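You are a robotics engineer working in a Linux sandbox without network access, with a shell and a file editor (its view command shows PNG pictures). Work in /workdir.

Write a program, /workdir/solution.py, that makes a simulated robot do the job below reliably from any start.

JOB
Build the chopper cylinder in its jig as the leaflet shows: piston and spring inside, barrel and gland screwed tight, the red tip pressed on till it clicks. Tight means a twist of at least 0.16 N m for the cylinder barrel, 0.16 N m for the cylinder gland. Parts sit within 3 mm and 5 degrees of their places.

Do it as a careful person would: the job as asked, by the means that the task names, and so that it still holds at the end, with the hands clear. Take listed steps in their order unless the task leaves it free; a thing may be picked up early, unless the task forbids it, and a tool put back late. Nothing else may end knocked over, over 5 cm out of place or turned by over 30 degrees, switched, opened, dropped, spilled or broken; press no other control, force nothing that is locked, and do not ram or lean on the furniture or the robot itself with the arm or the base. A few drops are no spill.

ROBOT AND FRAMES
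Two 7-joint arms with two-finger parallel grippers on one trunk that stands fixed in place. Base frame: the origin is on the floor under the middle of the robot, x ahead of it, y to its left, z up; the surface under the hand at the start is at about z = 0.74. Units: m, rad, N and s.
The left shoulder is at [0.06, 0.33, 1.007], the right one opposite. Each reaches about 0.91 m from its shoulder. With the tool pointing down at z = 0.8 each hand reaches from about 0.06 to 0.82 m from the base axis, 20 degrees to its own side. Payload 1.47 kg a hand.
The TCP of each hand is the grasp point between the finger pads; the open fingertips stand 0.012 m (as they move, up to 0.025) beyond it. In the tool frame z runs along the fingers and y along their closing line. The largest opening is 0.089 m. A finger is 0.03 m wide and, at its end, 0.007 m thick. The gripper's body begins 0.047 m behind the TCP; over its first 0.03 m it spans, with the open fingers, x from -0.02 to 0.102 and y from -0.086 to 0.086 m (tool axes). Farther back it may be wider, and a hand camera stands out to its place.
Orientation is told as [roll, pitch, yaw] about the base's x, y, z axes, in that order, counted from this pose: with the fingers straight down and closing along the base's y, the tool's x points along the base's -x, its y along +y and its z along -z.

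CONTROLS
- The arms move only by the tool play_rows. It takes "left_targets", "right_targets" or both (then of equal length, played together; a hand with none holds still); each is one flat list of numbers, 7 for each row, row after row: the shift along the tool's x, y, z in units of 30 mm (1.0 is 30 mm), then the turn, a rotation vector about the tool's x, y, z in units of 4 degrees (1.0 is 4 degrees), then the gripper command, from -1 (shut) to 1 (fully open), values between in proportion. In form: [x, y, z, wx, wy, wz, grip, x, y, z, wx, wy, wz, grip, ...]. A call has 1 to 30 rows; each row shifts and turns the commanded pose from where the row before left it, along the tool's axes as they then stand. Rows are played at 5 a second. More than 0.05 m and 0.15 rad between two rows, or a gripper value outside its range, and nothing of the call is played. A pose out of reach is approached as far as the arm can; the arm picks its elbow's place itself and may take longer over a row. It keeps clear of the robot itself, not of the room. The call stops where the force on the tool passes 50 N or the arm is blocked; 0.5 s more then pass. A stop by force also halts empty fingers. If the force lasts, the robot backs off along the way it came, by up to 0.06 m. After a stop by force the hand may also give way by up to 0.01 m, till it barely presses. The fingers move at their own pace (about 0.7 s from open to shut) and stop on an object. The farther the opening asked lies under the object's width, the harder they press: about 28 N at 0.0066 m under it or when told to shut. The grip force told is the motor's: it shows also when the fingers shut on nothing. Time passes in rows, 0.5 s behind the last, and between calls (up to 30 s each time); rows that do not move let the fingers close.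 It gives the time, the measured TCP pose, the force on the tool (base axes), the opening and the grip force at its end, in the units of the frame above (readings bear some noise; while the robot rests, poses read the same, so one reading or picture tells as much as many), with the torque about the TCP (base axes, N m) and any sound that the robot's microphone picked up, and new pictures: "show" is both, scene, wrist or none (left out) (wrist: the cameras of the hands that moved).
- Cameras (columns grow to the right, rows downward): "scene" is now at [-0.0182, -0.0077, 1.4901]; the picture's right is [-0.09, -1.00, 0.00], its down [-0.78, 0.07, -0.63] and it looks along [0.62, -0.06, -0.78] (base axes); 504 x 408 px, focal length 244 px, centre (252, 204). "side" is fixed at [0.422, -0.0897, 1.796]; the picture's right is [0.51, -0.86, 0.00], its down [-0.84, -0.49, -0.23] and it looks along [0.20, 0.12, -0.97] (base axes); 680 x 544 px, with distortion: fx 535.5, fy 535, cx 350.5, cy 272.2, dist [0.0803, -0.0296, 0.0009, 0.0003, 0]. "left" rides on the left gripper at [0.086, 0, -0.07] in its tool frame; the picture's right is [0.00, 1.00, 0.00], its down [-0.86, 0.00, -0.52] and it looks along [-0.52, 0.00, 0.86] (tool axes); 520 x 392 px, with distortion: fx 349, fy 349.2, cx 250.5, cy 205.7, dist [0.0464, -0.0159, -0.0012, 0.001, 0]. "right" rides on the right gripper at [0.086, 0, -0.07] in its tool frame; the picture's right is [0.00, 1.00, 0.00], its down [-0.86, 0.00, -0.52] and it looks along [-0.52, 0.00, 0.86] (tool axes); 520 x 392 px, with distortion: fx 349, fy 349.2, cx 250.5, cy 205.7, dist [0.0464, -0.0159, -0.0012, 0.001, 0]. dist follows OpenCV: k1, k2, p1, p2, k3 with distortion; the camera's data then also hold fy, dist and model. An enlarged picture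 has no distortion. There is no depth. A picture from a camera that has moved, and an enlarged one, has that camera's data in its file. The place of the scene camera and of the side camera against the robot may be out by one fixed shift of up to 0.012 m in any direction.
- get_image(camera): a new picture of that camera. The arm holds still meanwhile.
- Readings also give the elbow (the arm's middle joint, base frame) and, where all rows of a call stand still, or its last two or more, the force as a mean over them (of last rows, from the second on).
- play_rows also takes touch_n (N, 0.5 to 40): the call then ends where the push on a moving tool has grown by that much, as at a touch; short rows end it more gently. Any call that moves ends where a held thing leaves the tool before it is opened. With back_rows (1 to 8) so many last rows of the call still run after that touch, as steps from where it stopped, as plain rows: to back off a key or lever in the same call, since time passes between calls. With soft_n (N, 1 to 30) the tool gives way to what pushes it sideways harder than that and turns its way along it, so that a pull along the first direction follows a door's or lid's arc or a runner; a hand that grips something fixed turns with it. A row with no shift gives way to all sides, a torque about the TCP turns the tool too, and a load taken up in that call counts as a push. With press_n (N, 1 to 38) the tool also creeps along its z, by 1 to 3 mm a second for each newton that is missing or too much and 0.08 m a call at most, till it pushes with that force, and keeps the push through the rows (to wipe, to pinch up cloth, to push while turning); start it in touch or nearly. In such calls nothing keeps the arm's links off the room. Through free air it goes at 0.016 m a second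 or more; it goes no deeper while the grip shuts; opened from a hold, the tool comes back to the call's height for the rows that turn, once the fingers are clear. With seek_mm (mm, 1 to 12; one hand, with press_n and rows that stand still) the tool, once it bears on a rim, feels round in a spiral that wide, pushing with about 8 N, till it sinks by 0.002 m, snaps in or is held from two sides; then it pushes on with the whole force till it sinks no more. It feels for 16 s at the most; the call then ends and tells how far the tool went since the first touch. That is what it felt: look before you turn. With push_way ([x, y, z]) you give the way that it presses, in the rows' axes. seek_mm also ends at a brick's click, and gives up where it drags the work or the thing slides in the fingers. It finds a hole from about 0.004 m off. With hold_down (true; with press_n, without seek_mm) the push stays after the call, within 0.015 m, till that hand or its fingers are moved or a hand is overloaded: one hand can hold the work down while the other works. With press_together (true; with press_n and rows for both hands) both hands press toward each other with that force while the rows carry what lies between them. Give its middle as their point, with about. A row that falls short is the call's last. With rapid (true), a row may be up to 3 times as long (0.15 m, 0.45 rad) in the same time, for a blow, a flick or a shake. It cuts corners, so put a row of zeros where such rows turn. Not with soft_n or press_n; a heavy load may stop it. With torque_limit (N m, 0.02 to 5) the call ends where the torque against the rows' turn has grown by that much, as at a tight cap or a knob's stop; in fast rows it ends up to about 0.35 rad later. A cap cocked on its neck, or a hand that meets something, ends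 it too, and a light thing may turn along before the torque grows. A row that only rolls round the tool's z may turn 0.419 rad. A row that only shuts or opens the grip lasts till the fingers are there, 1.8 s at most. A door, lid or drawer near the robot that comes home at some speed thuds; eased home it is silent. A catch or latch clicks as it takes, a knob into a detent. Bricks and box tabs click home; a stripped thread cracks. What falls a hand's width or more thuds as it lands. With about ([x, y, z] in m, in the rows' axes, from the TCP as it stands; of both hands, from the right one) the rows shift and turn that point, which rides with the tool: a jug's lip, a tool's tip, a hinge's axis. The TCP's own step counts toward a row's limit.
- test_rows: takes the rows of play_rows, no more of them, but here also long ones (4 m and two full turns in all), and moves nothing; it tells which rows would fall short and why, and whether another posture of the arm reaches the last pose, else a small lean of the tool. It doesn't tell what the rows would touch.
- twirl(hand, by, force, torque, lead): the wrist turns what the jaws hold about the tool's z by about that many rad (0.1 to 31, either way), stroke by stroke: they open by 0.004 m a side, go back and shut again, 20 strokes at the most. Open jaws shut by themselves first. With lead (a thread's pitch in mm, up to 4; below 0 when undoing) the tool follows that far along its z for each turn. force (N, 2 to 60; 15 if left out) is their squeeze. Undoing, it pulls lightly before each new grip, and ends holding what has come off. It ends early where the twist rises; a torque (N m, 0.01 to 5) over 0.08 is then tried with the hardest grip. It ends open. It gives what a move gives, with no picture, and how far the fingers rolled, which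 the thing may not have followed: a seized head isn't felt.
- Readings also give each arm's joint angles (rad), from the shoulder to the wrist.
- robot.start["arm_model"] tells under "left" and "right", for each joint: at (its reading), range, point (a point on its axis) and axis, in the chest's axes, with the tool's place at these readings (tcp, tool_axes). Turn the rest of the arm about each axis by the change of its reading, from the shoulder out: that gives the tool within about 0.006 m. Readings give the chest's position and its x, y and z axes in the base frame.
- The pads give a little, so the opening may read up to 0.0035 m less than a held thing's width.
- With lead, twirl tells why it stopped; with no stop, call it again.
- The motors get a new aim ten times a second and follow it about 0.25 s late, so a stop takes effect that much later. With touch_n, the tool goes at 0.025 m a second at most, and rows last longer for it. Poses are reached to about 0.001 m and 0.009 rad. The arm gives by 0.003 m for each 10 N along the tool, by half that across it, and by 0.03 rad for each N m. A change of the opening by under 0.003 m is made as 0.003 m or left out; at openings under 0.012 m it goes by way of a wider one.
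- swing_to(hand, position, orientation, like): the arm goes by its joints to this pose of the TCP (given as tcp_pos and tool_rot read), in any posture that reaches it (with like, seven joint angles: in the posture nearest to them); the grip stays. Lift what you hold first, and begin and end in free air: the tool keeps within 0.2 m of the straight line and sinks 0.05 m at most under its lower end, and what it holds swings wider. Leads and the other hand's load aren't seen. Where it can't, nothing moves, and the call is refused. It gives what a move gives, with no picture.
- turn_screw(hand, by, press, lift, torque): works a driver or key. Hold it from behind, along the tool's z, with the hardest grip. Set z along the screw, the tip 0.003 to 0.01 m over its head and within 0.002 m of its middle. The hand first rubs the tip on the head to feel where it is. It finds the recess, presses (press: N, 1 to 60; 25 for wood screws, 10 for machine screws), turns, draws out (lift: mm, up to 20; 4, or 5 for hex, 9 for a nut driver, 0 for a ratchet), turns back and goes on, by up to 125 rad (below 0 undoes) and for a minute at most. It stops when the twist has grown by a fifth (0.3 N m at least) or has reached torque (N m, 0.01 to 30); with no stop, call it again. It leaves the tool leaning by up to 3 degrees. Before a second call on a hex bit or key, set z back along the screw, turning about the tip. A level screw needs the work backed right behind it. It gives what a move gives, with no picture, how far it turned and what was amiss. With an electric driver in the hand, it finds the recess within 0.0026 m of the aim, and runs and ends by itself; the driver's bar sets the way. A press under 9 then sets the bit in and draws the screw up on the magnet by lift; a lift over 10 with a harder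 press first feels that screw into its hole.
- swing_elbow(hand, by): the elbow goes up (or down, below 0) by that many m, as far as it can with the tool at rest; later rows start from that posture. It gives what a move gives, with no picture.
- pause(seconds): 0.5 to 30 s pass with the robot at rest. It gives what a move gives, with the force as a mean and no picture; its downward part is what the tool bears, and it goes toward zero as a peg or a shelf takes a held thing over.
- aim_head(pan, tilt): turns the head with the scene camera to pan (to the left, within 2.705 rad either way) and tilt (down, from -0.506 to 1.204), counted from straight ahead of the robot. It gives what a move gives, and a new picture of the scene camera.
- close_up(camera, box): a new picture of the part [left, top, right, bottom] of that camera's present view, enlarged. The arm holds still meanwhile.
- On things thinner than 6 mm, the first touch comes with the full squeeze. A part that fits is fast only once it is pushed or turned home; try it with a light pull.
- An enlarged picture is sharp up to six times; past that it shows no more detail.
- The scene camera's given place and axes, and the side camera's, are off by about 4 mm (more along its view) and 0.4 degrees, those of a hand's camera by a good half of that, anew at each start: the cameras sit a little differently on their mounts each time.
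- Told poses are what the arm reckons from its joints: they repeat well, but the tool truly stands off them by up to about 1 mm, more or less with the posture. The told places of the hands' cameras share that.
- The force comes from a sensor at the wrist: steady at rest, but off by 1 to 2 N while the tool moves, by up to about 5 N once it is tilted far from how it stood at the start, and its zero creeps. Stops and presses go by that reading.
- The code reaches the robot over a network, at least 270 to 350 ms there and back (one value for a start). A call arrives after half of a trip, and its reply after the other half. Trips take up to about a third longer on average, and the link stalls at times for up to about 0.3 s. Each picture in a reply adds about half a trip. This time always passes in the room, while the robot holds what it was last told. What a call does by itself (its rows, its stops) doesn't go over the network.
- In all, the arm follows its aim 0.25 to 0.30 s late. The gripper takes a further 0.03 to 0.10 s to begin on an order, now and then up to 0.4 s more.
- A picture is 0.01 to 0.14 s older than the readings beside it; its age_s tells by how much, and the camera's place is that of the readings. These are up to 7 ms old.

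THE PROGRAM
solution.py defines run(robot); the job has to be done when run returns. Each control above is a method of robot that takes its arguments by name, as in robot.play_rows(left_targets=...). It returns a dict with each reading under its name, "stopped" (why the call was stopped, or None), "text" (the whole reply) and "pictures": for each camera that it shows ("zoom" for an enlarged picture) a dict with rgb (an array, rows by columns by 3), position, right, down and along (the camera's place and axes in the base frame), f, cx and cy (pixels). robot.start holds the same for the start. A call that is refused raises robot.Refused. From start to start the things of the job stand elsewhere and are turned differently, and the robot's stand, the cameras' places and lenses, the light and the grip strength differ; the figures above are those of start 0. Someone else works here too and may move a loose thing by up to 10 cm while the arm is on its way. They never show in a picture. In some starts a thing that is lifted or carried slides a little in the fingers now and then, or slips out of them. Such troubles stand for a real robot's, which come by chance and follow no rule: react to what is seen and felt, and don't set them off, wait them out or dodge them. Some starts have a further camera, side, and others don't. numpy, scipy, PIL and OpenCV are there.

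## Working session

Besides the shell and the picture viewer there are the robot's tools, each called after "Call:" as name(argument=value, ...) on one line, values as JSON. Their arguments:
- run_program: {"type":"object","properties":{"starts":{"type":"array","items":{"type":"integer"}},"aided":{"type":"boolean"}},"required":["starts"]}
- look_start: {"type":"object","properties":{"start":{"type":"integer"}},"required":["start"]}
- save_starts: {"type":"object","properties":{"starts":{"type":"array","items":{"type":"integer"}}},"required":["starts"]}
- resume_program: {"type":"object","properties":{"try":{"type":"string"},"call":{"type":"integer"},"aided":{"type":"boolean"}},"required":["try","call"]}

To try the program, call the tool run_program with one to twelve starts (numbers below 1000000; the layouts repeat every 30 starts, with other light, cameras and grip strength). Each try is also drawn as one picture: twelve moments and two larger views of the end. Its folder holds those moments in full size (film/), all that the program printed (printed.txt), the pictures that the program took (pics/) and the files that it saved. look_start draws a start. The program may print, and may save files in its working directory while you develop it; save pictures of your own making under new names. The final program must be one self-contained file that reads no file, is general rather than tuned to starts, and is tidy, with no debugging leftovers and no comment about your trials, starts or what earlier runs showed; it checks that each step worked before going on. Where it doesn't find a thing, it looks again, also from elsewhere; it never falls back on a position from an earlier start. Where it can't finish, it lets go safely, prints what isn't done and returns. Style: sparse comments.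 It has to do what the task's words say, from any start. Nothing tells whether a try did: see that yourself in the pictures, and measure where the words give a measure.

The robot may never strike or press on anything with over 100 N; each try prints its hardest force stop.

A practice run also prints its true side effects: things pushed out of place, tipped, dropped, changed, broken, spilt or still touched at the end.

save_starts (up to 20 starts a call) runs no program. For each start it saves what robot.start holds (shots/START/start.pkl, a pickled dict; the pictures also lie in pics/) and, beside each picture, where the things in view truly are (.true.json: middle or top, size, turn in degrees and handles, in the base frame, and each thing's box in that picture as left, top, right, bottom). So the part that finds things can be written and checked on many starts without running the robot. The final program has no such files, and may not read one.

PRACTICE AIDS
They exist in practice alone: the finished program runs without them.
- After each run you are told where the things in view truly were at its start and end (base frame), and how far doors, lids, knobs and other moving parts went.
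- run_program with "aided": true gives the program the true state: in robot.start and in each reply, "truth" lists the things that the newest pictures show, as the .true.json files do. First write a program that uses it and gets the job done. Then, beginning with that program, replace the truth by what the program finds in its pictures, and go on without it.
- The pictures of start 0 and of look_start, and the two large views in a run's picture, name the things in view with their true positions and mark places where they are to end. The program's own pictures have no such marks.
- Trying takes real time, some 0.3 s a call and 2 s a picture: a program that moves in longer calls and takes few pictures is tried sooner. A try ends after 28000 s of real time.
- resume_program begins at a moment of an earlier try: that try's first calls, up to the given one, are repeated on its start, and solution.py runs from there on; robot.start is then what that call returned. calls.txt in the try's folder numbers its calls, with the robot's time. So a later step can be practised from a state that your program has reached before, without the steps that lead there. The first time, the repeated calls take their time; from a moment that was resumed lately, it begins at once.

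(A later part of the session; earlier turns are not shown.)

```bash
cd /workdir && cat src/4_job.py
```

```text
def upright_grip(name, low, yaw, lean):
    """Tool pose that grips a standing part with the lowest finger corner level with the point low on its axis."""
    R, bite = tool_axes(yaw, lean), 0.010
    pinch = low + UP * (bite * np.cos(lean) + 0.015 * abs(np.sin(lean)))
    return pinch - (finger_reach(PARTS[name].width) - bite) * R[:, 2], R


def grips(name, pose):
    """Tool poses that take a part, in one set for each lean."""
    part = PARTS[name]
    if stance(pose) != "lying":
        low = pose.base + (UP * part.bare if stance(pose) == "upright" else pose.axis * (part.height - 0.003))
        for lean in np.radians([0, -7, 7, -14, 14, -21, 21, -28, 28]):
            yield lean, [upright_grip(name, low, yaw, lean) for yaw in YAWS]
        return
    pinch = pose.base + part.waist * pose.axis
    for side, lean in product((0, np.pi), np.radians([45, 37, 30, 24, 18, 9, 0, -12, -24])):
        bite = min(0.014, (pinch[2] - TABLE - 0.002 - 0.015 * abs(np.sin(lean))) / np.cos(lean))
        R = tool_axes(np.arctan2(pose.axis[1], pose.axis[0]) + side, lean)
        if bite > 0.002:
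            yield lean, [(pinch - (finger_reach(part.width) - bite) * R[:, 2], R)]


def in_hand(name, pose, p, R, either_way=False):
    """A part's pose in the tool frame once the jaws have centred it, counted from its handier end if either will do."""
    held = Pose((pose.base - p) @ R * [1, 0, 1], unit(pose.axis @ R * [1, 0, 1]))
    return min(held, reversed_pose(name, held), key=lambda h: abs(upright_lean(h) + 0.4)) if either_way else held


def landing(held):
    """A cost for how a held part would come to rest on the bench, and the tool's lean for that."""
    options = []
    for quarters in range(-2, 3):
        wanted = upright_lean(held) - quarters * np.pi / 2
        lean = np.clip(wanted, -1.15, 0.5)
        options.append((3 * abs(quarters) + 3 * abs(wanted - lean) + 9 * (abs(wanted - lean) > 0.43), lean))
    return min(options)


class Job:
    def __init__(self, robot):
        self.link, self.bench = Link(robot), Bench()
        self.hands = [Hand(self.link, self.bench, side) for side in ("left", "right")]
        self.scene, self.scene_shift = Camera(self.link, "scene"), np.zeros(3)
        self.done = []

    def send(self, hand, q):
        """Takes one hand to a posture, with the other out of the way."""
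        for other in self.hands:
            if other is not hand:
                other.park()
        hand.travel(q)

    def survey(self, pan=0.0):
        """Looks over the whole bench with the head; gives the names of the parts seen."""
        bench = self.bench
        for hand in self.hands:
            hand.park()
        lens = Lens.of(self.link.call("aim_head", pan=pan, tilt=0.85)["pictures"]["scene"])
        tiles = product(((0.6, bench.FAR), (bench.NEAR, 0.62)), ((-bench.SIDE, 0.01), (-0.01, bench.SIDE)))
        shots = [self.scene.shoot(lens.project(np.array(list(product(xs, ys, [TABLE]))))) for xs, ys in tiles]
        view, centre = bench.stitch(shots, self.scene_shift), np.array([0.6, 0.0, TABLE])
        if bench.boss is None:
            boss = view.boss(centre)
            if not boss:
                return []
            bench.place_jig(view, boss[1])
        bench.chart(view)
        seen = {name: bench.spot(view, name, centre) for name in PARTS if name not in bench.built}
        seen = {name: pose for name, pose in seen.items() if pose}
        for name, pose in seen.items():
            bench.note(name, pose)
        return list(seen)

    def calibrate(self, hand):
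        """Looks at the boss from several sides to learn its place and the true mount of the hand's camera."""
        boss, sights, used = self.bench.boss, [], []
        yaws, leans = np.array(list(product(YAWS, np.radians([0, -12, 12, -24, 24])))).T
        axes = np.array([tool_axes(*a) for a in zip(yaws, leans)])
        for distance in (0.19, 0.10, 0.10, 0.19, 0.12, 0.16, 0.14):
            q, cost = hand.rate((boss - distance * axes[:, :, 2])[:, None], axes, hand.opening)
            cost += leans ** 2 + 0.5 * hand.effort(q) + sum(0.5 * (1 + np.cos(yaws - a)) ** 2 for a in used)
            best = np.argmin(cost)
            if len(sights) == 4 or np.isinf(cost[best]):
                continue
            used.append(yaws[best])
            self.send(hand, q[best])
            wide = hand.view().boss(boss)
            view = wide and hand.view(ring_points([(0.032, -0.004)], Pose(wide[1], UP)))
            found = wide and view.boss(wide[1])
            if found:
                sights.append((view.lens, found[0]))
                boss = found[1]
        if len(sights) < 3:
            raise Trouble(f"the {hand.side} hand's camera does not find the jig")

        def residual(x):
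            pose = Pose(np.r_[boss[:2] + x[:2], BOSS_TOP], UP)
            misfits = [lens.corrected(x[2:]).misfit(hull, ring_points(BOSS, pose)) / 1.5 for lens, hull in sights]
            return np.concatenate([*misfits, x[2:4] / 0.002, x[4:] / 0.004])

        x = least_squares(residual, np.zeros(8), x_scale=0.002).x
        hand.boss, hand.camera.error = np.r_[boss[:2] + x[:2], BOSS_TOP], x[2:]

    def prepare(self):
        for pan in (0.0, 0.2, -0.2):
            if self.bench.boss is None:
                self.survey(pan)
        if self.bench.boss is None:
            raise Trouble("the jig is not in sight")
        for hand in self.hands:
            if hand.boss is None:
                hand.jaws(OPEN)
                self.calibrate(hand)
                self.scene_shift += hand.boss - self.bench.boss
                self.bench.shift(hand.boss - self.bench.boss)

    def look(self, hand, name):
        """Notes the loose parts in the hand's view; tells whether the named one is among them."""
        bench = self.bench
        p, R = hand.pose()
        view, near = hand.view(), p + R[:, 2] * (p[2] - TABLE) / -R[2, 2]
        seen = {other: bench.spot(view, other, near) for other in PARTS if other not in bench.built}
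        for other, pose in seen.items():
            if pose and (other == name or apart(other, pose, bench.parts.get(other, pose)) < 0.16):
                bench.note(other, pose)
        return bool(seen[name])

    def measure(self, hand, name):
        """The exact pose of a part under the hand, or None if it is not where it was."""
        expected = self.bench.parts[name]
        rings = solid_rings(name) if stance(expected) == "lying" else PARTS[name].outline
        view = hand.view(ring_points([(r + 0.012, z) for r, z in rings], expected))
        pose = self.bench.spot(view, name, expected.base)
        if pose:
            self.bench.note(name, pose, close=True)
            if apart(name, pose, expected) < 0.007 and pose.axis @ expected.axis > 0.985:
                return pose

    def search(self, name):
        """Looks for a part with the head, then with the hands from all over the bench."""
        if name in self.survey():
            return
        places = [np.array([x, y, TABLE]) for x, y in product((0.46, 0.62, 0.78), (-0.33, -0.11, 0.11, 0.33))]
        last = self.bench.parts.pop(name, None)
        if last:
            places = sorted([last.base, *places], key=lambda place: np.linalg.norm(place - last.base))
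        for place in places:
            hand = self.face(place, 0.21, (0.0, -0.25, 0.25, -0.5))
            if hand and self.look(hand, name):
                return
        raise Trouble(f"the {name} is nowhere to be seen")

    def face(self, point, distance, leans):
        """Points the handier hand at a place and gives it, or None if neither gets there."""
        axes, options = np.array([tool_axes(*a) for a in product(YAWS, leans)]), []
        for hand in self.hands:
            q, cost = hand.rate((point - distance * axes[:, :, 2])[:, None], axes, hand.opening)
            cost += hand.effort(q)
            options.append((cost.min(), hand, q[np.argmin(cost)]))
        cost, hand, q = min(options, key=lambda option: option[0])
        if np.isfinite(cost):
            self.send(hand, q)
            return hand

    def in_place(self, name):
        """Looks into the jig and tells whether a part is there."""
        hand = self.face(self.bench.boss + UP * 0.06, 0.11, (0.0, 0.1, -0.1, -0.2))
        if not hand:
            raise Trouble("no hand can look into the jig")
        view = hand.view(ring_points([(0.035, 0.01), (0.02, 0.12)], Pose(hand.boss, UP)))
        return view.share(name, hand.boss) > SIGNS[name][3]

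    def entry(self, hand, name, held):
        """The best way to bring a held part into place: cost, first posture, track and tool axes."""
        part, lean = PARTS[name], upright_lean(held)
        corners = np.array([(x, 0, finger_reach(part.width)) for x in (-0.015, 0.015)])
        if not -1.3 < lean < 0.55 or ((corners - held.base) @ held.axis).min() < part.sunk:
            return np.inf, None, None, None
        axes = np.array([tool_axes(yaw, lean) for yaw in YAWS])
        seat = hand.boss + UP * part.seat - axes @ held.base
        clear = 0.02 + (ROD_TOP if "piston" in self.bench.built else BOSS_TOP + part.rim)
        mouth = seat + UP * (clear - BOSS_TOP - part.seat)
        tracks = np.stack([mouth + UP * max(0.01, SAFE - clear), mouth, seat], 1)
        q, cost = hand.rate(tracks, axes, part.width + PLAY, skip=[*self.bench.built, name])
        best = np.argmin(cost + (hand.effort(q) if hand.part else 0))
        return cost[best] + 2 * max(0, -lean - 1.1), q[best], tracks[best], axes[best]

    def choose_grip(self, name):
        """The hand, first posture, track and tool axes of the best way to take a part."""
        pose, options = self.bench.parts[name], []
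        for hand, (lean, poses) in product(self.hands, grips(name, pose)):
            p, axes = (np.array(v) for v in zip(*poses))
            tracks = np.stack([p - axes[:, :, 2] * (SAFE - TABLE) / np.cos(lean), p], 1)
            q, cost = hand.rate(tracks, axes, PARTS[name].width + PLAY, skip=[name])
            cost += hand.effort(q)
            best = np.argmin(cost)
            if np.isfinite(cost[best]):
                held = in_hand(name, pose, p[best], axes[best], name in self.bench.either_way)
                onward = min(self.entry(hand, name, held)[0] + 2.5 * (lean + 0.05) ** 2, 3.5 + landing(held)[0])
                options.append((cost[best] + onward, hand, q[best], tracks[best], axes[best]))
        return min(options, key=lambda option: option[0])[1:] if options else None

    def make_room(self, name):
        """Moves the nearest loose part away from one that the fingers can't get at."""
        parts = self.bench.parts
        gaps = {other: np.linalg.norm(middle(other, pose) - middle(name, parts[name]))
                for other, pose in parts.items() if other != name and other not in self.bench.built}
        for other in sorted(gaps, key=gaps.get):
            if gaps[other] < 0.13 and self.choose_grip(other):
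                return self.put_down(self.pick(other))
        del parts[name]
        raise Trouble(f"the {name} is out of reach")

    def pick(self, name):
        """Goes over a part, looks again from just above it, then takes and lifts it."""
        looker = pose = None
        for _ in range(9):
            if name not in self.bench.parts:
                self.search(name)
            choice = self.choose_grip(name)
            if not choice:
                self.make_room(name)
                continue
            hand, q, (hover, grip), R = choice
            hand.opening = PARTS[name].width + PLAY
            if hand is not looker or np.abs(q - hand.joints()).max() > 0.3:
                self.send(hand, q)
                looker = hand if self.look(hand, name) else self.search(name)
                continue
            top = ring_points(solid_rings(name), self.bench.parts[name])[:, 2].max()
            above = grip - R[:, 2] * (top + 0.034 + 0.015 * abs(R[2, 0]) - grip[2]) / -R[2, 2]
            hand.play(hand.rows([(hover, R)]) + [hand.row()])
            hand.approach(above, R)
            pose = self.measure(hand, name)
            if pose:
                break
            hand.move(hover, R)
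            looker = None
        if not pose:
            raise Trouble(f"the {name} can't be pinned down")
        grip, R = min((grip for _, poses in grips(name, pose) for grip in poses),
                      key=lambda grip: np.linalg.norm(grip[1] - R))
        hand.approach(grip, R)
        hand.jaws(0)
        if not hand.holds(name):
            raise Trouble(f"the fingers missed the {name}")
        hand.part, hand.held = name, in_hand(name, pose, *hand.pose(), name in self.bench.either_way)
        del self.bench.parts[name], self.bench.close[name]
        hand.move(hover, R)
        return hand

    def put_down(self, hand):
        """Sets the held part on a free place that both hands reach, upright if the grip allows."""
        name, held, lean = hand.part, hand.held, landing(hand.held)[1]
        places = np.array(list(product(np.arange(0.40, 0.61, 0.04), np.arange(-0.16, 0.17, 0.04), [TABLE])))
        room = np.minimum(self.bench.clearance(places[:, None] + UP * 0.02, np.zeros(1)),
                          self.bench.lookup(self.bench.top, places) - 0.04)
        price = np.maximum(0, 1 - room / 0.08) * 4 + 3 * np.linalg.norm(places[:, :2] - [0.5, 0], axis=1)
        keep = [i for i in np.argsort(price)[:16] if room[i] > 0.035]
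        body = np.vstack([ring_points(solid_rings(name), held),
                          list(product((-0.018, 0.018), [0], [finger_reach(PARTS[name].width) + 0.002]))])
        height = -(body @ tool_axes(0, lean)[2]).min()
        axes = np.array([tool_axes(yaw, lean) for _ in keep for yaw in YAWS]).reshape(-1, 3, 3)
        rest = np.repeat(places[keep], len(YAWS), 0) - axes @ middle(name, held) * [1, 1, 0] + UP * height
        away = rest - axes[:, :, 2] * 0.06 + UP * 0.01
        tracks = np.stack([rest + UP * (SAFE - TABLE), rest, away, away + UP * 0.1], 1)
        q, cost = hand.rate(tracks, axes, PARTS[name].width + PLAY)
        cost += hand.effort(q) + np.repeat(price[keep], len(YAWS))
        if not np.isfinite(cost).any():
            raise Trouble(f"there is no free place for the {name}")
        best = np.argmin(cost)
        self.send(hand, q[best])
        hand.approach(rest[best] + UP * 0.024, axes[best])
        if not hand.move(rest[best] - UP * 0.012, axes[best], step=0.002, touch_n=3):
            raise Trouble(f"the {name} did not come down on the bench")
        pose = hand.held_pose()
        axis = UP if pose.axis[2] > 0.7 else -UP if pose.axis[2] < -0.7 else unit(pose.axis * [1, 1, 0])
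        hand.part, self.bench.parts[name] = None, resting(name, middle(name, pose)[:2], axis)
        hand.jaws(PARTS[name].width + PLAY)
        hand.play(hand.rows([(p, axes[best]) for p in tracks[best, 2:]]))

    def turn_over(self, hand):
        """Notes that the held part is the wrong way up."""
        hand.held = reversed_pose(hand.part, hand.held)
        self.bench.either_way.discard(hand.part)

    def gauge(self, hand):
        """Feels the boss with the barrel's rim, to learn just how far the barrel stands out of the fingers."""
        R = hand.pose()[1]
        aside = hand.boss - R @ hand.held.base + 0.012 * R[:, 1]
        hand.approach(aside + UP * 0.016)
        if not hand.move(aside - UP * 0.009, step=0.002, touch_n=2):
            raise Trouble("the barrel does not meet the foot")
        error = hand.held_pose().base[2] - BOSS_TOP
        hand.held = hand.held._replace(base=hand.held.base - error * hand.held.axis)
        hand.move(hand.pose()[0] + UP * 0.011)

    def insert(self, hand):
        """Brings the held part into its place and lets go; tells whether it went in."""
        name, part = hand.part, PARTS[hand.part]
        cost, q, track, R = self.entry(hand, name, hand.held)
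        if np.isinf(cost):
            return False
        hover, mouth, seat = track
        self.send(hand, q)
        hand.approach(mouth, R)

        def over(height):
            return hand.boss + UP * height - hand.pose()[1] @ hand.held.base

        def proud():
            return hand.held_pose().base[2] - BOSS_TOP - part.seat

        if name == "barrel":
            self.gauge(hand)
        for height in (part.rim + 0.011, part.rim + 0.004, part.seat - (0.0 if name == "spring" else 0.008)):
            if hand.move(over(height), step=0.002, touch_n=3):
                break
        if proud() > 0.002:
            hand.press(8, rows=8)
        if proud() > 0.0025:
            hand.press(8, rows=2, seek_mm=4)
        seated = proud() < 0.0025
        if name == "barrel" and proud() < -0.003:
            # The barrel's ends look alike, but only one takes the foot's thread; the other slips over it.
            seated = False
            self.turn_over(hand)
        if seated:
            hand.part, self.bench.parts[name] = None, Pose(hand.boss + UP * part.home, UP)
            self.bench.built.append(name)
            hand.jaws(part.width + PLAY)
        p, R = hand.pose()
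        hand.play(hand.rows([(np.r_[p[:2], mouth[2]], R), (hover, R)], step=0.01))
        return seated

    def choose_sweep(self, name):
        """The hand, first posture, first yaw, span and lean of the best stroke around a threaded part."""
        part, options = PARTS[name], []
        yaws = np.linspace(0, -2 * np.pi, 48, endpoint=False)
        for hand, lean in product(self.hands, np.radians([0, -6, 6, -12, 12, -18, 18])):
            low = hand.boss + UP * (part.seat + part.bare - 0.002)
            p, axes = (np.array(v) for v in zip(*[upright_grip(name, low, yaw, lean) for yaw in yaws]))
            q, cost = hand.rate(np.stack([p - 0.07 * axes[:, :, 2], p], 1), axes, part.width + PLAY, self.bench.built)
            for first, steps in product(range(48), (20, 16, 12, 8, 5)):
                window = (first + np.arange(steps + 1)) % 48
                if np.abs(np.diff(q[window], axis=0)).max() < 0.5:
                    price = cost[window].mean() + 0.3 * cost[window].max() + 4 * lean ** 2 + 8 / steps
                    price += 0.5 * hand.effort(q[[first]])[0]
                    options.append((price, hand, q[first], yaws[first], steps * 2 * np.pi / 48, lean))
        best = min(options, key=lambda option: option[0])
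        if np.isinf(best[0]):
            raise Trouble(f"no hand has room to turn the {name}")
        return best[1:]

    def screw(self, name):
        """Turns a part down its thread stroke by stroke, then tightens it in small steps by the twist felt."""
        part = PARTS[name]
        hand, q, yaw, span, lean = self.choose_sweep(name)
        low = hand.boss + UP * (part.seat + part.bare - 0.002)

        def at(angle):
            return upright_grip(name, low - UP * PITCH * angle / (2 * np.pi), yaw - angle, lean)

        def angle():
            x = hand.pose()[1][:, 0]
            return (yaw - np.arctan2(-x[1], -x[0]) + 1.0) % (2 * np.pi) - 1.0

        def arc(goal):
            return hand.rows([at(a) for a in np.linspace(angle(), goal, int(abs(goal - angle()) / 0.135) + 2)[1:]])

        def twist():
            return (hand.read("torque") + np.cross(hand.pose()[0] - low, hand.read("contact_force")))[2]

        self.send(hand, q)
        hand.jaws(part.width + PLAY)
        hand.approach(*at(0))
        turned, snug, peak = 0.0, False, 0.0
        while turned < 5 * 2 * np.pi:
            idle = twist()
            hand.jaws(0)
            if not hand.holds(name):
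                raise Trouble(f"the {name} is not where it should be turned")
            if snug:
                peak = 0.0
                for step in np.arange(0.05, min(span, 0.7), 0.05):
                    hand.move(*at(angle() + 0.05))
                    peak = max(peak, twist() - idle)
                    if peak > TWIST_AIMED or (step > 0.22 and peak < 0.06):
                        break
                snug = peak > 0.06
            else:
                snug = hand.play(arc(span), torque_limit=0.1)
            turned += max(angle(), 0.5)
            hand.jaws(part.width + PLAY)
            if peak > 1.25 * TWIST_NEEDED:
                break
            hand.play(arc(0))
        p, R = hand.pose()
        if peak < 0.06:
            self.take_off(hand, name)
            raise Trouble(f"the {name} does not take the thread")
        hand.move(p - 0.07 * R[:, 2])
        if peak <= 1.25 * TWIST_NEEDED:
            raise Trouble(f"the {name} does not come tight")

    def take_off(self, hand, name):
        """Lifts off a part that spins freely between the fingers, to try its other end."""
        hand.jaws(0)
        self.bench.built.remove(name)
        hand.part, hand.held = name, in_hand(name, self.bench.parts.pop(name), *hand.pose())
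        self.turn_over(hand)
        hand.move(hand.pose()[0] + UP * 0.085, step=0.01)

    def click(self):
        """Presses on the tip with shut fingers till it has clicked home."""
        options = []
        for hand, lean in product(self.hands, np.radians([0, -8, 8, -16, 16, -24])):
            axes = np.array([tool_axes(yaw, lean) for yaw in YAWS])
            corner = [0.012 * np.sign(lean), 0, finger_reach(0)]
            home = hand.boss + UP * (PARTS["tip"].home + PARTS["tip"].height + 0.003 * abs(lean)) - axes @ corner
            q, cost = hand.rate(np.stack([home + UP * 0.03, home], 1), axes, 0.0, self.bench.built)
            best = np.argmin(cost + hand.effort(q))
            options.append((cost[best] + 5 * lean ** 2, hand, q[best], home[best], axes[best]))
        cost, hand, q, home, R = min(options, key=lambda option: option[0])
        if np.isinf(cost):
            raise Trouble("no hand has room to press the tip")
        self.send(hand, q)
        hand.jaws(0)
        hand.approach(home + UP * 0.012, R)
        hand.move(home - UP * 0.004, R, step=0.002, touch_n=3)
        hand.heard = ""
        for force in (20, 29, 38):
            if "snap" not in hand.heard:
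                hand.press(force, rows=8)
        hand.move(home + UP * 0.012, R, step=0.005)
        touched = hand.move(home - UP * 0.004, R, step=0.002, touch_n=3)
        proud = hand.pose()[0][2] - home[2]
        hand.move(home + UP * 0.03, R)
        if not touched or (proud > 0.003 and "snap" not in hand.heard):
            raise Trouble("the tip has not clicked home")

    def fit(self, name):
        """Builds one part in; it is set down and taken afresh till the grip suits."""
        for _ in range(6):
            if name not in self.bench.built:
                hand = self.pick(name)
                if not self.insert(hand):
                    self.put_down(hand)
        if name not in self.bench.built:
            raise Trouble(f"the {name} won't go in")
        if name in THREADED:
            self.screw(name)
        if name == "tip":
            self.click()

    def let_go(self):
        """Sets down what is held and lifts the hands off the work."""
        for hand in self.hands:
            p, R = hand.pose()
            if p[2] < SAFE + 0.08:
                if not hand.part:
                    hand.jaws(max(hand.opening, hand.read("gripper_width") + PLAY / 2))
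                hand.move(p + (UP if hand.part else -R[:, 2]) * (SAFE + 0.08 - p[2]), touch_n=8)
            if hand.part:
                self.put_down(hand)

    def attempt(self, step, *arguments):
        """Runs a step, and after trouble again from a safe state."""
        for setbacks in range(TRIES):
            try:
                self.bench.setbacks = setbacks
                if setbacks:
                    self.let_go()
                return step(*arguments)
            except Trouble as trouble:
                if setbacks == TRIES - 1:
                    raise
                print(f"Trying again: {trouble}.")

    def build(self):
        self.attempt(self.prepare)
        for name in PARTS:
            self.attempt(self.fit, name)
            self.done.append(name)


def run(robot):
    job = Job(robot)
    try:
        job.build()
        print("The cylinder is built.")
    except Trouble as trouble:
        print(f"Stopped: {trouble}. Not done: {', '.join(name for name in PARTS if name not in job.done)}.")
        job.let_go()
    for hand in job.hands:
        hand.park()
```

```bash
cd /workdir && cat build.sh dev/ed.py dev/lib.py dev/dbg.py dev/inhand_log.py dev/signs_log.py dev/after.py dev/sumlog.py dev/fallen.py; ls runs | tail -20; ls dev
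```

```text
#!/bin/sh
cd /workdir
cat src/1_geometry.py src/2_vision.py src/3_hand.py src/4_job.py > core.py
cat core.py "$@" > solution.py
python3 -m py_compile solution.py && wc -l solution.py
def edit(f,*pairs):
    p='/workdir/src/'+f; s=open(p).read()
    for a,b in pairs:
        if isinstance(a,tuple):
            i=s.index(a[0]); j=s.index(a[1],i+1) if a[1] else len(s); s=s[:i]+b+s[j:]
        else:
            assert s.count(a)==1,(s.count(a),a); s=s.replace(a,b)
    open(p,'w').write(s)
exec(open('/workdir/src/1_geometry.py').read()+open('/workdir/src/2_vision.py').read()+open('/workdir/src/3_hand.py').read()+open('/workdir/src/4_job.py').read())
import pickle,glob,sys,time,json
np.set_printoptions(precision=2,suppress=True,linewidth=200)
NAMES={'barrel': 'cylinder barrel', 'piston': 'piston with rod', 'spring': 'return spring', 'gland': 'cylinder gland', 'tip': 'rod tip', 'foot': 'cylinder foot'}
def recs(d):
    out=[];gains={}
    with open(d+'/rec.pkl','rb') as f:
        while True:
            try: r=pickle.load(f)
            except EOFError: break
            r['rgb']=cv2.imdecode(r['png'],1)[...,::-1]; r['lens']=Lens(*r['lens']); r['run']=d.split('/')[-1]
            r['wide']=r['camera']!='scene' and r['lens'].f<400
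            if r['wide'] or r['camera'] not in gains: gains[r['camera']]=white_balance(r['rgb'])
            r['gains']=gains[r['camera']]; r['T']={k:t for k,v in NAMES.items() for t in (r['truth'] or []) if t['name']==v}
            out.append(r)
    return out
def runs(p): return sorted(glob.glob(f'/workdir/runs/{p}*'),key=lambda s:(s.split('/')[-1][:3],int(s.split('start')[-1])))
def view(r,corrected=True):
    e=r['error'][r['camera']] if corrected and r['camera']!='scene' and r['error'] else np.zeros(6)
    return View(r['rgb'],r['lens'].corrected(e),r['gains'])
def tool(r,side=None):
    s=side or r['camera']; return np.array(r['read'][s+'_tcp_pos']),Rotation.from_euler('xyz',r['read'][s+'_tool_rot']).as_matrix()@TOOL_DOWN
def montage(ims,cols,size=(260,196),out='/workdir/m.png'):
    ims=[cv2.resize(np.ascontiguousarray(i),size,interpolation=cv2.INTER_AREA) for i in ims]
    while len(ims)%cols: ims.append(ims[0]*0)
    cv2.imwrite(out,np.vstack([np.hstack(ims[i:i+cols]) for i in range(0,len(ims),cols)])[...,::-1])


# ---- development logging ----
import pickle, time, traceback
np.set_printoptions(precision=4, suppress=True, linewidth=200)
_log = open('log.txt', 'w', buffering=1)
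_rec = open('rec.pkl', 'wb')
_names = {'barrel': 'cylinder barrel', 'piston': 'piston with rod', 'spring': 'return spring', 'gland': 'cylinder gland', 'tip': 'rod tip', 'foot': 'cylinder foot'}
_state = dict(n=0, truth={}, tag='')
def say(*a): print(*a, file=_log)
def _call(self, tool, **k):
    try:
        reply = getattr(self.robot, tool)(**k)
    except self.robot.Refused as e:
        say('      refused', tool, e); raise
    self.readings.update(reply); _state['n'] += 1
    for t in reply.get('truth') or []:
        _state['truth'][t['name']] = dict(t, n=_state['n'])
    side = k.get('hand') or ('left' if 'left_targets' in k else 'right' if 'right_targets' in k else None)
    if side:
        r = self.readings
        extra = [x for x in reply['text'].split('\n') if not x.startswith(('time', 'left_', 'right_', 'chest', 'head', 'left joints', 'right joints', 'stops so far'))]
        opts = {a: b for a, b in k.items() if a in ('touch_n', 'press_n', 'seek_mm', 'torque_limit')}
        say(f"      [{_state['n']}] {r['time']} {tool[:5]} {side[0]} n={len(k.get(side + '_targets', [])) // 7} {opts or ''} p={r[side + '_tcp_pos']} F={r[side + '_contact_force']} Tz={r[side + '_torque'][2]} w={r[side + '_gripper_width']}", ' | '.join(e[:150] for e in extra))
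    for cam, pic in (reply.get('pictures') or {}).items():
        if cam == 'zoom':
            pickle.dump(dict(n=_state['n'], tag=_state['tag'], camera=k.get('camera'), png=cv2.imencode('.png', pic['rgb'][..., ::-1])[1], lens=tuple(Lens.of(pic)), truth=reply.get('truth'),
                             read={a: b for a, b in self.readings.items() if a not in ('pictures', 'text', 'arm_model', 'truth')}, error=_state.get('job') and {h.side: h.camera.error for h in _state['job'].hands},
                             held=_state.get('job') and {h.side: h.part and (h.part, tuple(h.held)) for h in _state['job'].hands}), _rec); _rec.flush()
            say(f"      [{_state['n']}] picture {k.get('camera')} {_state['tag']}")
    return reply
Link.call = _call
def truth_of(name):
    t = _state['truth'].get(_names[name])
    return t if t and _state['n'] - t['n'] < 2 else None
def versus(name, pose):
    t = truth_of(name)
    if t is None or pose is None: return ''
    return f"true {t['centre']} tilt {t['tilt']} yaw {t['yaw']} err_mm {((middle(name, pose) - t['centre']) * 1000).round(1)} axis {pose.axis.round(2)}"
def wrap(cls, method, after=None):
    inner = getattr(cls, method)
    def outer(self, *a, **k):
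        label = ' '.join(x.side if isinstance(x, Hand) else x for x in a if isinstance(x, (Hand, str)))
        old, _state['tag'] = _state['tag'], f'{method} {label}'
        if cls is Job: _state['job'] = self
        say(f'> {method} {label}'); t = time.process_time()
        try:
            out = inner(self, *a, **k)
        except Trouble as e:
            say(f'! {method}: {e}'); raise
        finally:
            _state['tag'] = old
        if after: say(f'< {method} {label} ({time.process_time() - t:.1f}s)', after(self, out, *a))
        return out
    setattr(cls, method, outer)
def _lean(R): return np.degrees(np.arctan2(-R[2, 0], -R[2, 2])).round()
def _yaw(R): return np.degrees(np.arctan2(R[1, 1], R[0, 1]) - np.pi / 2).round() % 360
wrap(Job, 'survey', lambda s, o, *a: '\n'.join([str(o) + str(s.bench.boss) + str(s.bench.jig_axes[:, 0] if s.bench.boss is not None else '')] + [f'    {n} {versus(n, p)}' for n, p in s.bench.parts.items()]))
wrap(Job, 'calibrate', lambda s, o, h: f"boss {h.boss} error {h.camera.error * 1000} foot {(_state['truth'].get('cylinder foot') or {}).get('centre')}")
wrap(Job, 'look', lambda s, o, h, n: f'{o} {versus(n, s.bench.parts.get(n))}')
wrap(Job, 'measure', lambda s, o, h, n: f'{bool(o)} {versus(n, s.bench.parts.get(n))}')
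wrap(Job, 'choose_grip', lambda s, o, n: f'{o[0].side} yaw {_yaw(o[3])} lean {_lean(o[3])} q {o[1].round(2)}')
wrap(Job, 'choose_sweep', lambda s, o, n: f'{o[0].side} {np.degrees(o[2:]).round()} q {o[1].round(2)}')
for m in ('search', 'pick', 'put_down', 'screw', 'click', 'let_go'): wrap(Job, m)
wrap(Job, 'insert', lambda s, o, h: o)
_run = run
def run(robot):
    pickle.dump({k: v for k, v in robot.start.items()}, open('start.pkl', 'wb'))
    try:
        _run(robot)
    except Exception:
        say(traceback.format_exc()); raise
def _peek(hand, tag):
    if hand.part:
        old, _state['tag'] = _state['tag'], f'inhand {hand.side} {hand.part} {tag}'
        hand.view(ring_points([(r + 0.012, z) for r, z in PARTS[hand.part].outline], hand.held_pose()))
        say('  inhand', tag, hand.part, versus(hand.part, hand.held_pose())); _state['tag'] = old
_move, _travel = Hand.move, Hand.travel
def _move2(self, *a, **k):
    if self.part and _state['tag'].startswith('pick'):
        _peek(self, 'gripped'); out = _move(self, *a, **k); _peek(self, 'lifted'); return out
    return _move(self, *a, **k)
def _travel2(self, goal):
    _travel(self, goal); _peek(self, 'carried')
Hand.move, Hand.travel = _move2, _travel2
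_share = View.share
def _share2(self, name, boss):
    say('  shares', name, {n: round(float(_share(self, n, boss)), 2) for n in PARTS}); return _share(self, name, boss)
View.share = _share2
wrap(Job, 'in_place', lambda s, o, n: o)
for m in ('gauge', 'take_off', 'turn_over', 'make_room'): wrap(Job, m)
_fit = Job.fit
def _fit2(self, name):
    _fit(self, name); self.in_place(name)
Job.fit = _fit2
import sys,re,glob
import numpy as np
for d in sorted(glob.glob(f'/workdir/runs/{sys.argv[1]}*'),key=lambda s:(s.split('/')[-1][:3],int(s.split('start')[-1]))):
    L=open(d+'/log.txt').read().split('\n'); out=[]; cur=''
    for i,l in enumerate(L):
        if l.startswith('> '): cur=l[2:] if not l.startswith(('> choose','> look','> measure')) else cur
        if l.startswith('!'): out.append(l[:90])
        if 'seek_mm' in l: out.append('SEEK '+cur+' '+re.sub(r'.*w=[\d.]+','',l)[:170])
        if 'heard' in l: out.append(cur+':'+re.search(r'heard[^|]*',l).group(0).strip()+(' @'+re.search(r"press_n': \d+",l).group(0)[10:] if 'press_n' in l else ''))
        m=re.match(r'  inhand (\w+) (\w+) true .* tilt (\d+) .*err_mm \[(.*?)\]',l)
        if m:
            e=np.array(m.group(4).split(),float)
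            if np.abs(e).max()>2.3 or 3<int(m.group(3))<86: out.append(f'inhand {m.group(1)} {m.group(2)} tilt {m.group(3)} {e}')
        if l.startswith('> screw'):
            j=i+1
            while j<len(L) and not (L[j].startswith(('> pick','> let_go','> click'))): j+=1
            T=[float(re.search(r'Tz=(\S+)',x).group(1)) for x in L[i:j] if 'Tz=' in x]
            n=sum('torque_limit' in x for x in L[i:j]); sw=[x for x in L[i:j] if x.startswith('< choose_sweep')][0]
            out.append(f"{l[8:]} {re.search(r'(left|right) (.*?\])',sw).group(0)} strokes {n} peak {max(T)}")
        if l.startswith('< measure') and 'False' in l: out.append('MOVED? '+l[10:110])
        if "{'press_n': 8}" in l: out.append('nudge '+[x for x in L[:i] if x.startswith('> pick')][-1][7:])
        if l.startswith('> click'): out.append('click')
        if l.startswith('> search'): out.append(l[2:])
        if l.startswith('Traceback'): out.append('TRACEBACK '+L[-3][:100])
    print(d.split('/')[-1],'; '.join(out))
_grips, _landing = grips, landing
def views(job, name, tag):
    pose = job.bench.parts[name]; c = middle(name, pose)
    hand = job.hands[0 if c[1] > 0 else 1]; used = []
    yaws, leans = np.array(list(product(YAWS, (0.0, -0.3, 0.3, 0.45)))).T
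    axes = np.array([tool_axes(*a) for a in zip(yaws, leans)])
    for d in (0.13, 0.06, 0.06, 0.06, 0.13):
        q, cost = hand.rate((c - d * axes[:, :, 2])[:, None], axes, hand.opening)
        cost += sum(0.8 * (1 + np.cos(yaws - a)) ** 2 for a in used) + np.random.rand(len(cost)) * 0.4
        b = np.argmin(cost)
        if np.isinf(cost[b]): continue
        used.append(yaws[b]); job.send(hand, q[b])
        _state['tag'] = f'fallen {name} {tag} {pose.axis.round(2).tolist()}'
        if d > 0.1: hand.view()
        hand.view(ring_points([(r + 0.015, z) for r, z in solid_rings(name)], pose))
        t = truth_of(name); say('truth', t)
        if t: job.bench.parts[name] = pose = pose._replace(base=pose.base + (t['centre'] - middle(name, pose)) * [1, 1, 0])
def survey_keep(job):
    keep = dict(job.bench.parts); job.survey(); job.bench.parts = keep
def run(robot):
    global grips, landing
    job = Job(robot); job.prepare()
    for name in ('piston', 'gland', 'tip'):
        try:
            grips = lambda n, p: [g for g in _grips(n, p) if g[0] > 0.36]
            hand = job.pick(name)
            landing = lambda held: (0, max(-1.2, upright_lean(held) - np.pi / 2))
            job.put_down(hand); landing = _landing
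            views(job, name, 'lying')
        except Trouble as e:
            say('!!', e); job.let_go()
    survey_keep(job)
    job.look = lambda hand, name: True
    job.measure = lambda hand, name: job.bench.parts[name]
    for name in ('gland', 'tip', 'piston'):
        try:
            pose = job.bench.parts[name]
            away = 1 if name == 'piston' else -1
            grips = lambda n, p: [g for g in _grips(n, p) if 0.3 < g[0] < 0.55 and away * g[1][0][1][:, 2] @ p.axis < 0]
            hand = job.pick(name)
            landing = lambda held: (0, max(-1.2, upright_lean(held if away > 0 else reversed_pose(name, held))))
            job.put_down(hand); landing = _landing
            views(job, name, 'inverted' if away < 0 else 'upright')
        except Trouble as e:
            say('!!', e); job.let_go()
    survey_keep(job)
013_start1
014_start0
014_start1
014_start2
014_start3
015_start20
015_start21
015_start4
015_start5
015_start6
015_start7
015_start8
015_start9
016_start0
016_start11
016_start4
017_start21
017_start6
017_start7
017_start9
after.py
cls.py
dbg.py
e1.py
e2.py
e3.py
e4.py
e5.py
e6.py
e7.py
ed.py
fallen.py
inhand_log.py
k.py
lib.py
plan.py
signs_log.py
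src_v1
sumlog.py
survey_only.py
t1.py
t2.py
t3.py
t4.py
t5.py
v.py
x0.py
y1.py
y10.py
y11.py
y2.py
y3.py
y4.py
y6.py
y7.py
y8.py
y9.py
```

```bash
cd /workdir && cat runs/017_start6/log.txt | head -150
```

```text
> survey 
      [1] 3.5 swing l n=0  p=[0.2479, 0.549, 0.9976] F=[0.3, 0.2, -0.4] Tz=0.0 w=0.0887 
      [2] 6.0 swing r n=0  p=[0.2472, -0.5485, 0.9971] F=[-0.4, 0.2, -0.2] Tz=0.0 w=0.0887 
      [4] picture scene survey 
      [5] picture scene survey 
      [6] picture scene survey 
      [7] picture scene survey 
< survey  (1.1s) ['barrel', 'piston', 'spring', 'gland', 'tip'][0.6521 0.0556 0.784 ][0. 1. 0.]
    barrel true [0.519, 0.01, 0.76] tilt 90 yaw 8.0 err_mm [17.7  5.6  0. ] axis [0.99 0.12 0.  ]
    piston true [0.505, 0.075, 0.792] tilt 0 yaw 47.0 err_mm [14.2  6.   0. ] axis [0. 0. 1.]
    spring true [0.596, 0.229, 0.758] tilt 0 yaw -76.0 err_mm [18.7  8.6  0. ] axis [0. 0. 1.]
    gland true [0.611, 0.157, 0.753] tilt 0 yaw 173.0 err_mm [19.   6.8 -0.2] axis [0. 0. 1.]
    tip true [0.652, -0.049, 0.749] tilt 0 yaw 133.0 err_mm [19.1  4.8  0. ] axis [0. 0. 1.]
      [8] 12.2 play_ l n=1  p=[0.2481, 0.5489, 0.9977] F=[0.2, -0.2, 0.0] Tz=0.0 w=0.0887 
> calibrate left
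      [9] 15.8 swing l n=0  p=[0.6521, 0.0571, 0.9737] F=[0.5, -0.1, 0.1] Tz=0.0 w=0.0887 
      [10] picture left calibrate left
      [11] picture left calibrate left
      [12] 21.9 swing l n=0  p=[0.6282, 0.0516, 0.8842] F=[0.4, -0.2, 0.0] Tz=0.0 w=0.0887 
      [13] picture left calibrate left
      [14] picture left calibrate left
      [15] 26.3 swing l n=0  p=[0.6316, 0.0477, 0.8838] F=[0.3, 0.1, -0.4] Tz=0.01 w=0.0887 
      [16] picture left calibrate left
      [17] picture left calibrate left
      [18] 32.3 swing l n=0  p=[0.633, 0.0521, 0.9741] F=[0.1, 0.3, -0.2] Tz=0.0 w=0.0887 
      [19] picture left calibrate left
      [20] picture left calibrate left
< calibrate left (0.7s) boss [0.6302 0.0498 0.784 ] error [-1.9555  1.4652 -1.3837 -3.6931 -1.0746  0.1559] foot [0.624, 0.05, 0.768]
      [21] 34.9 play_ r n=1  p=[0.2483, -0.5489, 0.9978] F=[-0.1, -0.1, -0.2] Tz=0.0 w=0.0887 
> calibrate right
      [22] 37.6 swing l n=0  p=[0.2473, 0.5483, 0.9973] F=[0.5, 0.2, -0.1] Tz=-0.01 w=0.0887 
      [23] 40.2 swing r n=0  p=[0.6201, 0.0129, 0.9696] F=[0.0, 0.0, -0.1] Tz=-0.01 w=0.0887 
      [24] picture right calibrate right
      [25] picture right calibrate right
      [26] 45.6 swing r n=0  p=[0.6281, 0.0468, 0.8839] F=[-0.3, 0.0, 0.1] Tz=0.0 w=0.0887 
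      [27] picture right calibrate right
      [28] picture right calibrate right
      [29] 53.0 swing r n=0  p=[0.6288, 0.0558, 0.8842] F=[0.1, 0.1, -0.2] Tz=0.0 w=0.0887 
      [30] picture right calibrate right
      [31] picture right calibrate right
      [32] 59.1 swing r n=0  p=[0.5949, 0.0505, 0.97] F=[0.2, -0.2, -0.1] Tz=0.0 w=0.0887 
      [33] picture right calibrate right
      [34] picture right calibrate right
< calibrate right (0.7s) boss [0.6298 0.051  0.784 ] error [ 0.0289 -3.8833 -3.6552 -0.5739  0.9258  0.9414] foot [0.624, 0.05, 0.768]
> pick barrel
> choose_grip barrel
< choose_grip barrel (0.6s) right yaw 187.0 lean 18.0 q [0.53 0.82 0.04 1.04 0.1  1.57 0.43]
      [35] 62.8 swing r n=0  p=[0.5559, 0.0171, 0.8892] F=[-0.2, 0.2, 0.2] Tz=-0.01 w=0.0887 
> look right barrel
      [36] picture right look right barrel
< look right barrel (0.5s) True true [0.519, 0.01, 0.76] tilt 90 yaw 8.0 err_mm [0.3 1.3 0. ] axis [ 0.99  0.14 -0.  ]
> choose_grip barrel
< choose_grip barrel (0.5s) left yaw 8.0 lean 37.0 q [ 0.93  0.04 -0.03  2.35 -1.01  0.66 -1.3 ]
      [37] 67.4 swing r n=0  p=[0.2481, -0.5482, 0.9971] F=[-0.1, -0.1, -0.1] Tz=-0.01 w=0.0887 
      [38] 70.5 swing l n=0  p=[0.4218, -0.0033, 0.8901] F=[0.7, -0.4, 0.3] Tz=0.06 w=0.0887 
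> look left barrel
      [39] picture left look left barrel
< look left barrel (0.6s) False true [0.519, 0.01, 0.76] tilt 90 yaw 8.0 err_mm [0.3 1.3 0. ] axis [ 0.99  0.14 -0.  ]
> search barrel
> survey 
      [40] 74.6 swing l n=0  p=[0.2474, 0.5492, 0.9976] F=[0.3, 0.0, 0.0] Tz=0.0 w=0.0887 
      [42] picture scene survey 
      [43] picture scene survey 
      [44] picture scene survey 
      [45] picture scene survey 
< survey  (1.0s) ['barrel', 'piston', 'spring', 'gland', 'tip'][0.6298 0.051  0.784 ][0. 1. 0.]
    barrel true [0.519, 0.01, 0.76] tilt 90 yaw 8.0 err_mm [-4.6  1.   0. ] axis [0.99 0.12 0.  ]
    piston true [0.505, 0.075, 0.792] tilt 0 yaw 47.0 err_mm [-8.   1.3  0. ] axis [0. 0. 1.]
    spring true [0.596, 0.229, 0.758] tilt 0 yaw -76.0 err_mm [-3.7  4.   0. ] axis [0. 0. 1.]
    gland true [0.611, 0.157, 0.753] tilt 0 yaw 173.0 err_mm [-3.2  2.2 -0.2] axis [0. 0. 1.]
    tip true [0.652, -0.049, 0.749] tilt 0 yaw 133.0 err_mm [-3.2  0.1  0. ] axis [0. 0. 1.]
> choose_grip barrel
< choose_grip barrel (0.6s) left yaw 187.0 lean 24.0 q [0.42 0.88 0.07 0.95 0.17 1.66 0.58]
      [46] 84.1 swing l n=0  p=[0.572, 0.0184, 0.8907] F=[0.1, -0.2, -0.4] Tz=-0.01 w=0.0887 
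> look left barrel
      [47] picture left look left barrel
< look left barrel (0.5s) True true [0.519, 0.01, 0.76] tilt 90 yaw 8.0 err_mm [0.8 0.6 0. ] axis [0.99 0.14 0.  ]
> choose_grip barrel
< choose_grip barrel (0.5s) left yaw 8.0 lean 37.0 q [ 0.93  0.05 -0.03  2.34 -1.01  0.66 -1.3 ]
      [48] 89.7 swing l n=0  p=[0.4227, -0.0026, 0.8904] F=[0.7, -0.5, -0.3] Tz=0.06 w=0.0887 
> look left barrel
      [49] picture left look left barrel
< look left barrel (0.6s) True true [0.519, 0.01, 0.76] tilt 90 yaw 8.0 err_mm [-0.7  1.   0. ] axis [ 0.99  0.17 -0.  ]
> choose_grip barrel
< choose_grip barrel (0.5s) left yaw 190.0 lean 24.0 q [0.4  0.87 0.08 0.96 0.18 1.65 0.61]
      [50] 94.6 swing l n=0  p=[0.576, 0.0204, 0.8898] F=[0.3, -0.2, -0.4] Tz=-0.02 w=0.0887 
> look left barrel
      [51] picture left look left barrel
< look left barrel (0.6s) True true [0.519, 0.01, 0.76] tilt 90 yaw 8.0 err_mm [0.7 0.6 0. ] axis [ 0.99  0.14 -0.  ]
> choose_grip barrel
< choose_grip barrel (0.5s) left yaw 8.0 lean 37.0 q [ 0.93  0.05 -0.03  2.34 -1.01  0.66 -1.3 ]
      [52] 99.6 swing l n=0  p=[0.4228, -0.0027, 0.8902] F=[0.7, -0.8, 0.3] Tz=0.09 w=0.0887 
> look left barrel
      [53] picture left look left barrel
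< look left barrel (0.5s) False true [0.519, 0.01, 0.76] tilt 90 yaw 8.0 err_mm [0.7 0.6 0. ] axis [ 0.99  0.14 -0.  ]
> search barrel
> survey 
      [54] 103.8 swing l n=0  p=[0.248, 0.5491, 0.9973] F=[0.5, 0.2, -0.3] Tz=0.0 w=0.0887 
      [56] picture scene survey 
      [57] picture scene survey 
      [58] picture scene survey 
      [59] picture scene survey 
< survey  (1.0s) ['barrel', 'piston', 'spring', 'gland', 'tip'][0.6298 0.051  0.784 ][0. 1. 0.]
    barrel true [0.519, 0.01, 0.76] tilt 90 yaw 8.0 err_mm [-4.8  1.2  0. ] axis [0.99 0.12 0.  ]
    piston true [0.505, 0.075, 0.792] tilt 0 yaw 47.0 err_mm [-8.1  1.2  0. ] axis [0. 0. 1.]
    spring true [0.596, 0.229, 0.758] tilt 0 yaw -76.0 err_mm [-3.7  4.   0. ] axis [0. 0. 1.]
    gland true [0.611, 0.157, 0.753] tilt 0 yaw 173.0 err_mm [-3.   2.3 -0.2] axis [0. 0. 1.]
    tip true [0.652, -0.049, 0.749] tilt 0 yaw 133.0 err_mm [-3.2  0.2  0. ] axis [0. 0. 1.]
> choose_grip barrel
< choose_grip barrel (0.6s) left yaw 187.0 lean 24.0 q [0.42 0.88 0.07 0.95 0.17 1.66 0.58]
      [60] 112.6 swing l n=0  p=[0.5721, 0.0179, 0.8897] F=[-0.2, -0.1, 0.0] Tz=-0.01 w=0.0887 
> look left barrel
      [61] picture left look left barrel
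< look left barrel (0.8s) True true [0.519, 0.01, 0.76] tilt 90 yaw 8.0 err_mm [0.8 0.6 0. ] axis [ 0.99  0.14 -0.  ]
> choose_grip barrel
< choose_grip barrel (0.5s) left yaw 8.0 lean 37.0 q [ 0.93  0.05 -0.03  2.34 -1.01  0.66 -1.3 ]
      [62] 117.7 swing l n=0  p=[0.4222, -0.0033, 0.8898] F=[0.3, -0.2, -0.5] Tz=0.04 w=0.0887 
> look left barrel
      [63] picture left look left barrel
< look left barrel (0.6s) True true [0.519, 0.01, 0.76] tilt 90 yaw 8.0 err_mm [-1.1  1.   0. ] axis [ 0.99  0.16 -0.  ]
> choose_grip barrel
< choose_grip barrel (0.5s) left yaw 189.0 lean 24.0 q [0.4  0.87 0.08 0.96 0.18 1.65 0.61]
      [64] 122.8 swing l n=0  p=[0.5753, 0.0202, 0.8896] F=[0.2, -0.1, -0.3] Tz=-0.01 w=0.0887 
> look left barrel
      [65] picture left look left barrel
< look left barrel (0.6s) True true [0.519, 0.01, 0.76] tilt 90 yaw 8.0 err_mm [0.4 0.5 0. ] axis [ 0.99  0.14 -0.  ]
! pick: the barrel can't be pinned down
> let_go 
      [66] 125.1 play_ l n=1  p=[0.5754, 0.0203, 0.8897] F=[0.3, -0.1, -0.2] Tz=-0.02 w=0.0887 
      [67] 128.7 play_ l n=2 {'touch_n': 8} p=[0.5937, 0.0243, 0.9351] F=[-0.1, -0.3, -0.1] Tz=-0.02 w=0.0887 
> pick barrel
> choose_grip barrel
< choose_grip barrel (0.5s) left yaw 8.0 lean 37.0 q [ 0.93  0.05 -0.03  2.34 -1.01  0.66 -1.3 ]
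      [68] 132.6 swing l n=0  p=[0.4228, -0.0037, 0.8903] F=[0.4, 0.0, 0.3] Tz=0.02 w=0.0887 
> look left barrel
      [69] picture left look left barrel
< look left barrel (0.5s) False true [0.519, 0.01, 0.76] tilt 90 yaw 8.0 err_mm [0.4 0.5 0. ] axis [ 0.99  0.14 -0.  ]
> search barrel
> survey 
      [70] 136.8 swing l n=0  p=[0.2483, 0.5488, 0.9973] F=[0.5, -0.1, -0.1] Tz=0.0 w=0.0887 
      [72] picture scene survey 
      [73] picture scene survey 
      [74] picture scene survey 
      [75] picture scene survey 
< survey  (1.1s) ['barrel', 'piston', 'spring', 'gland', 'tip'][0.6298 0.051  0.784 ][0. 1. 0.]
    barrel true [0.519, 0.01, 0.76] tilt 90 yaw 8.0 err_mm [-4.5  1.1  0. ] axis [0.99 0.12 0.  ]
    piston true [0.505, 0.075, 0.792] tilt 0 yaw 47.0 err_mm [-8.1  1.3  0. ] axis [0. 0. 1.]
    spring true [0.596, 0.229, 0.758] tilt 0 yaw -76.0 err_mm [-3.5  4.   0. ] axis [0. 0. 1.]
    gland true [0.611, 0.157, 0.753] tilt 0 yaw 173.0 err_mm [-3.   2.5 -0.2] axis [0. 0. 1.]
    tip true [0.652, -0.049, 0.749] tilt 0 yaw 133.0 err_mm [-3.2  0.2  0. ] axis [0. 0. 1.]
```

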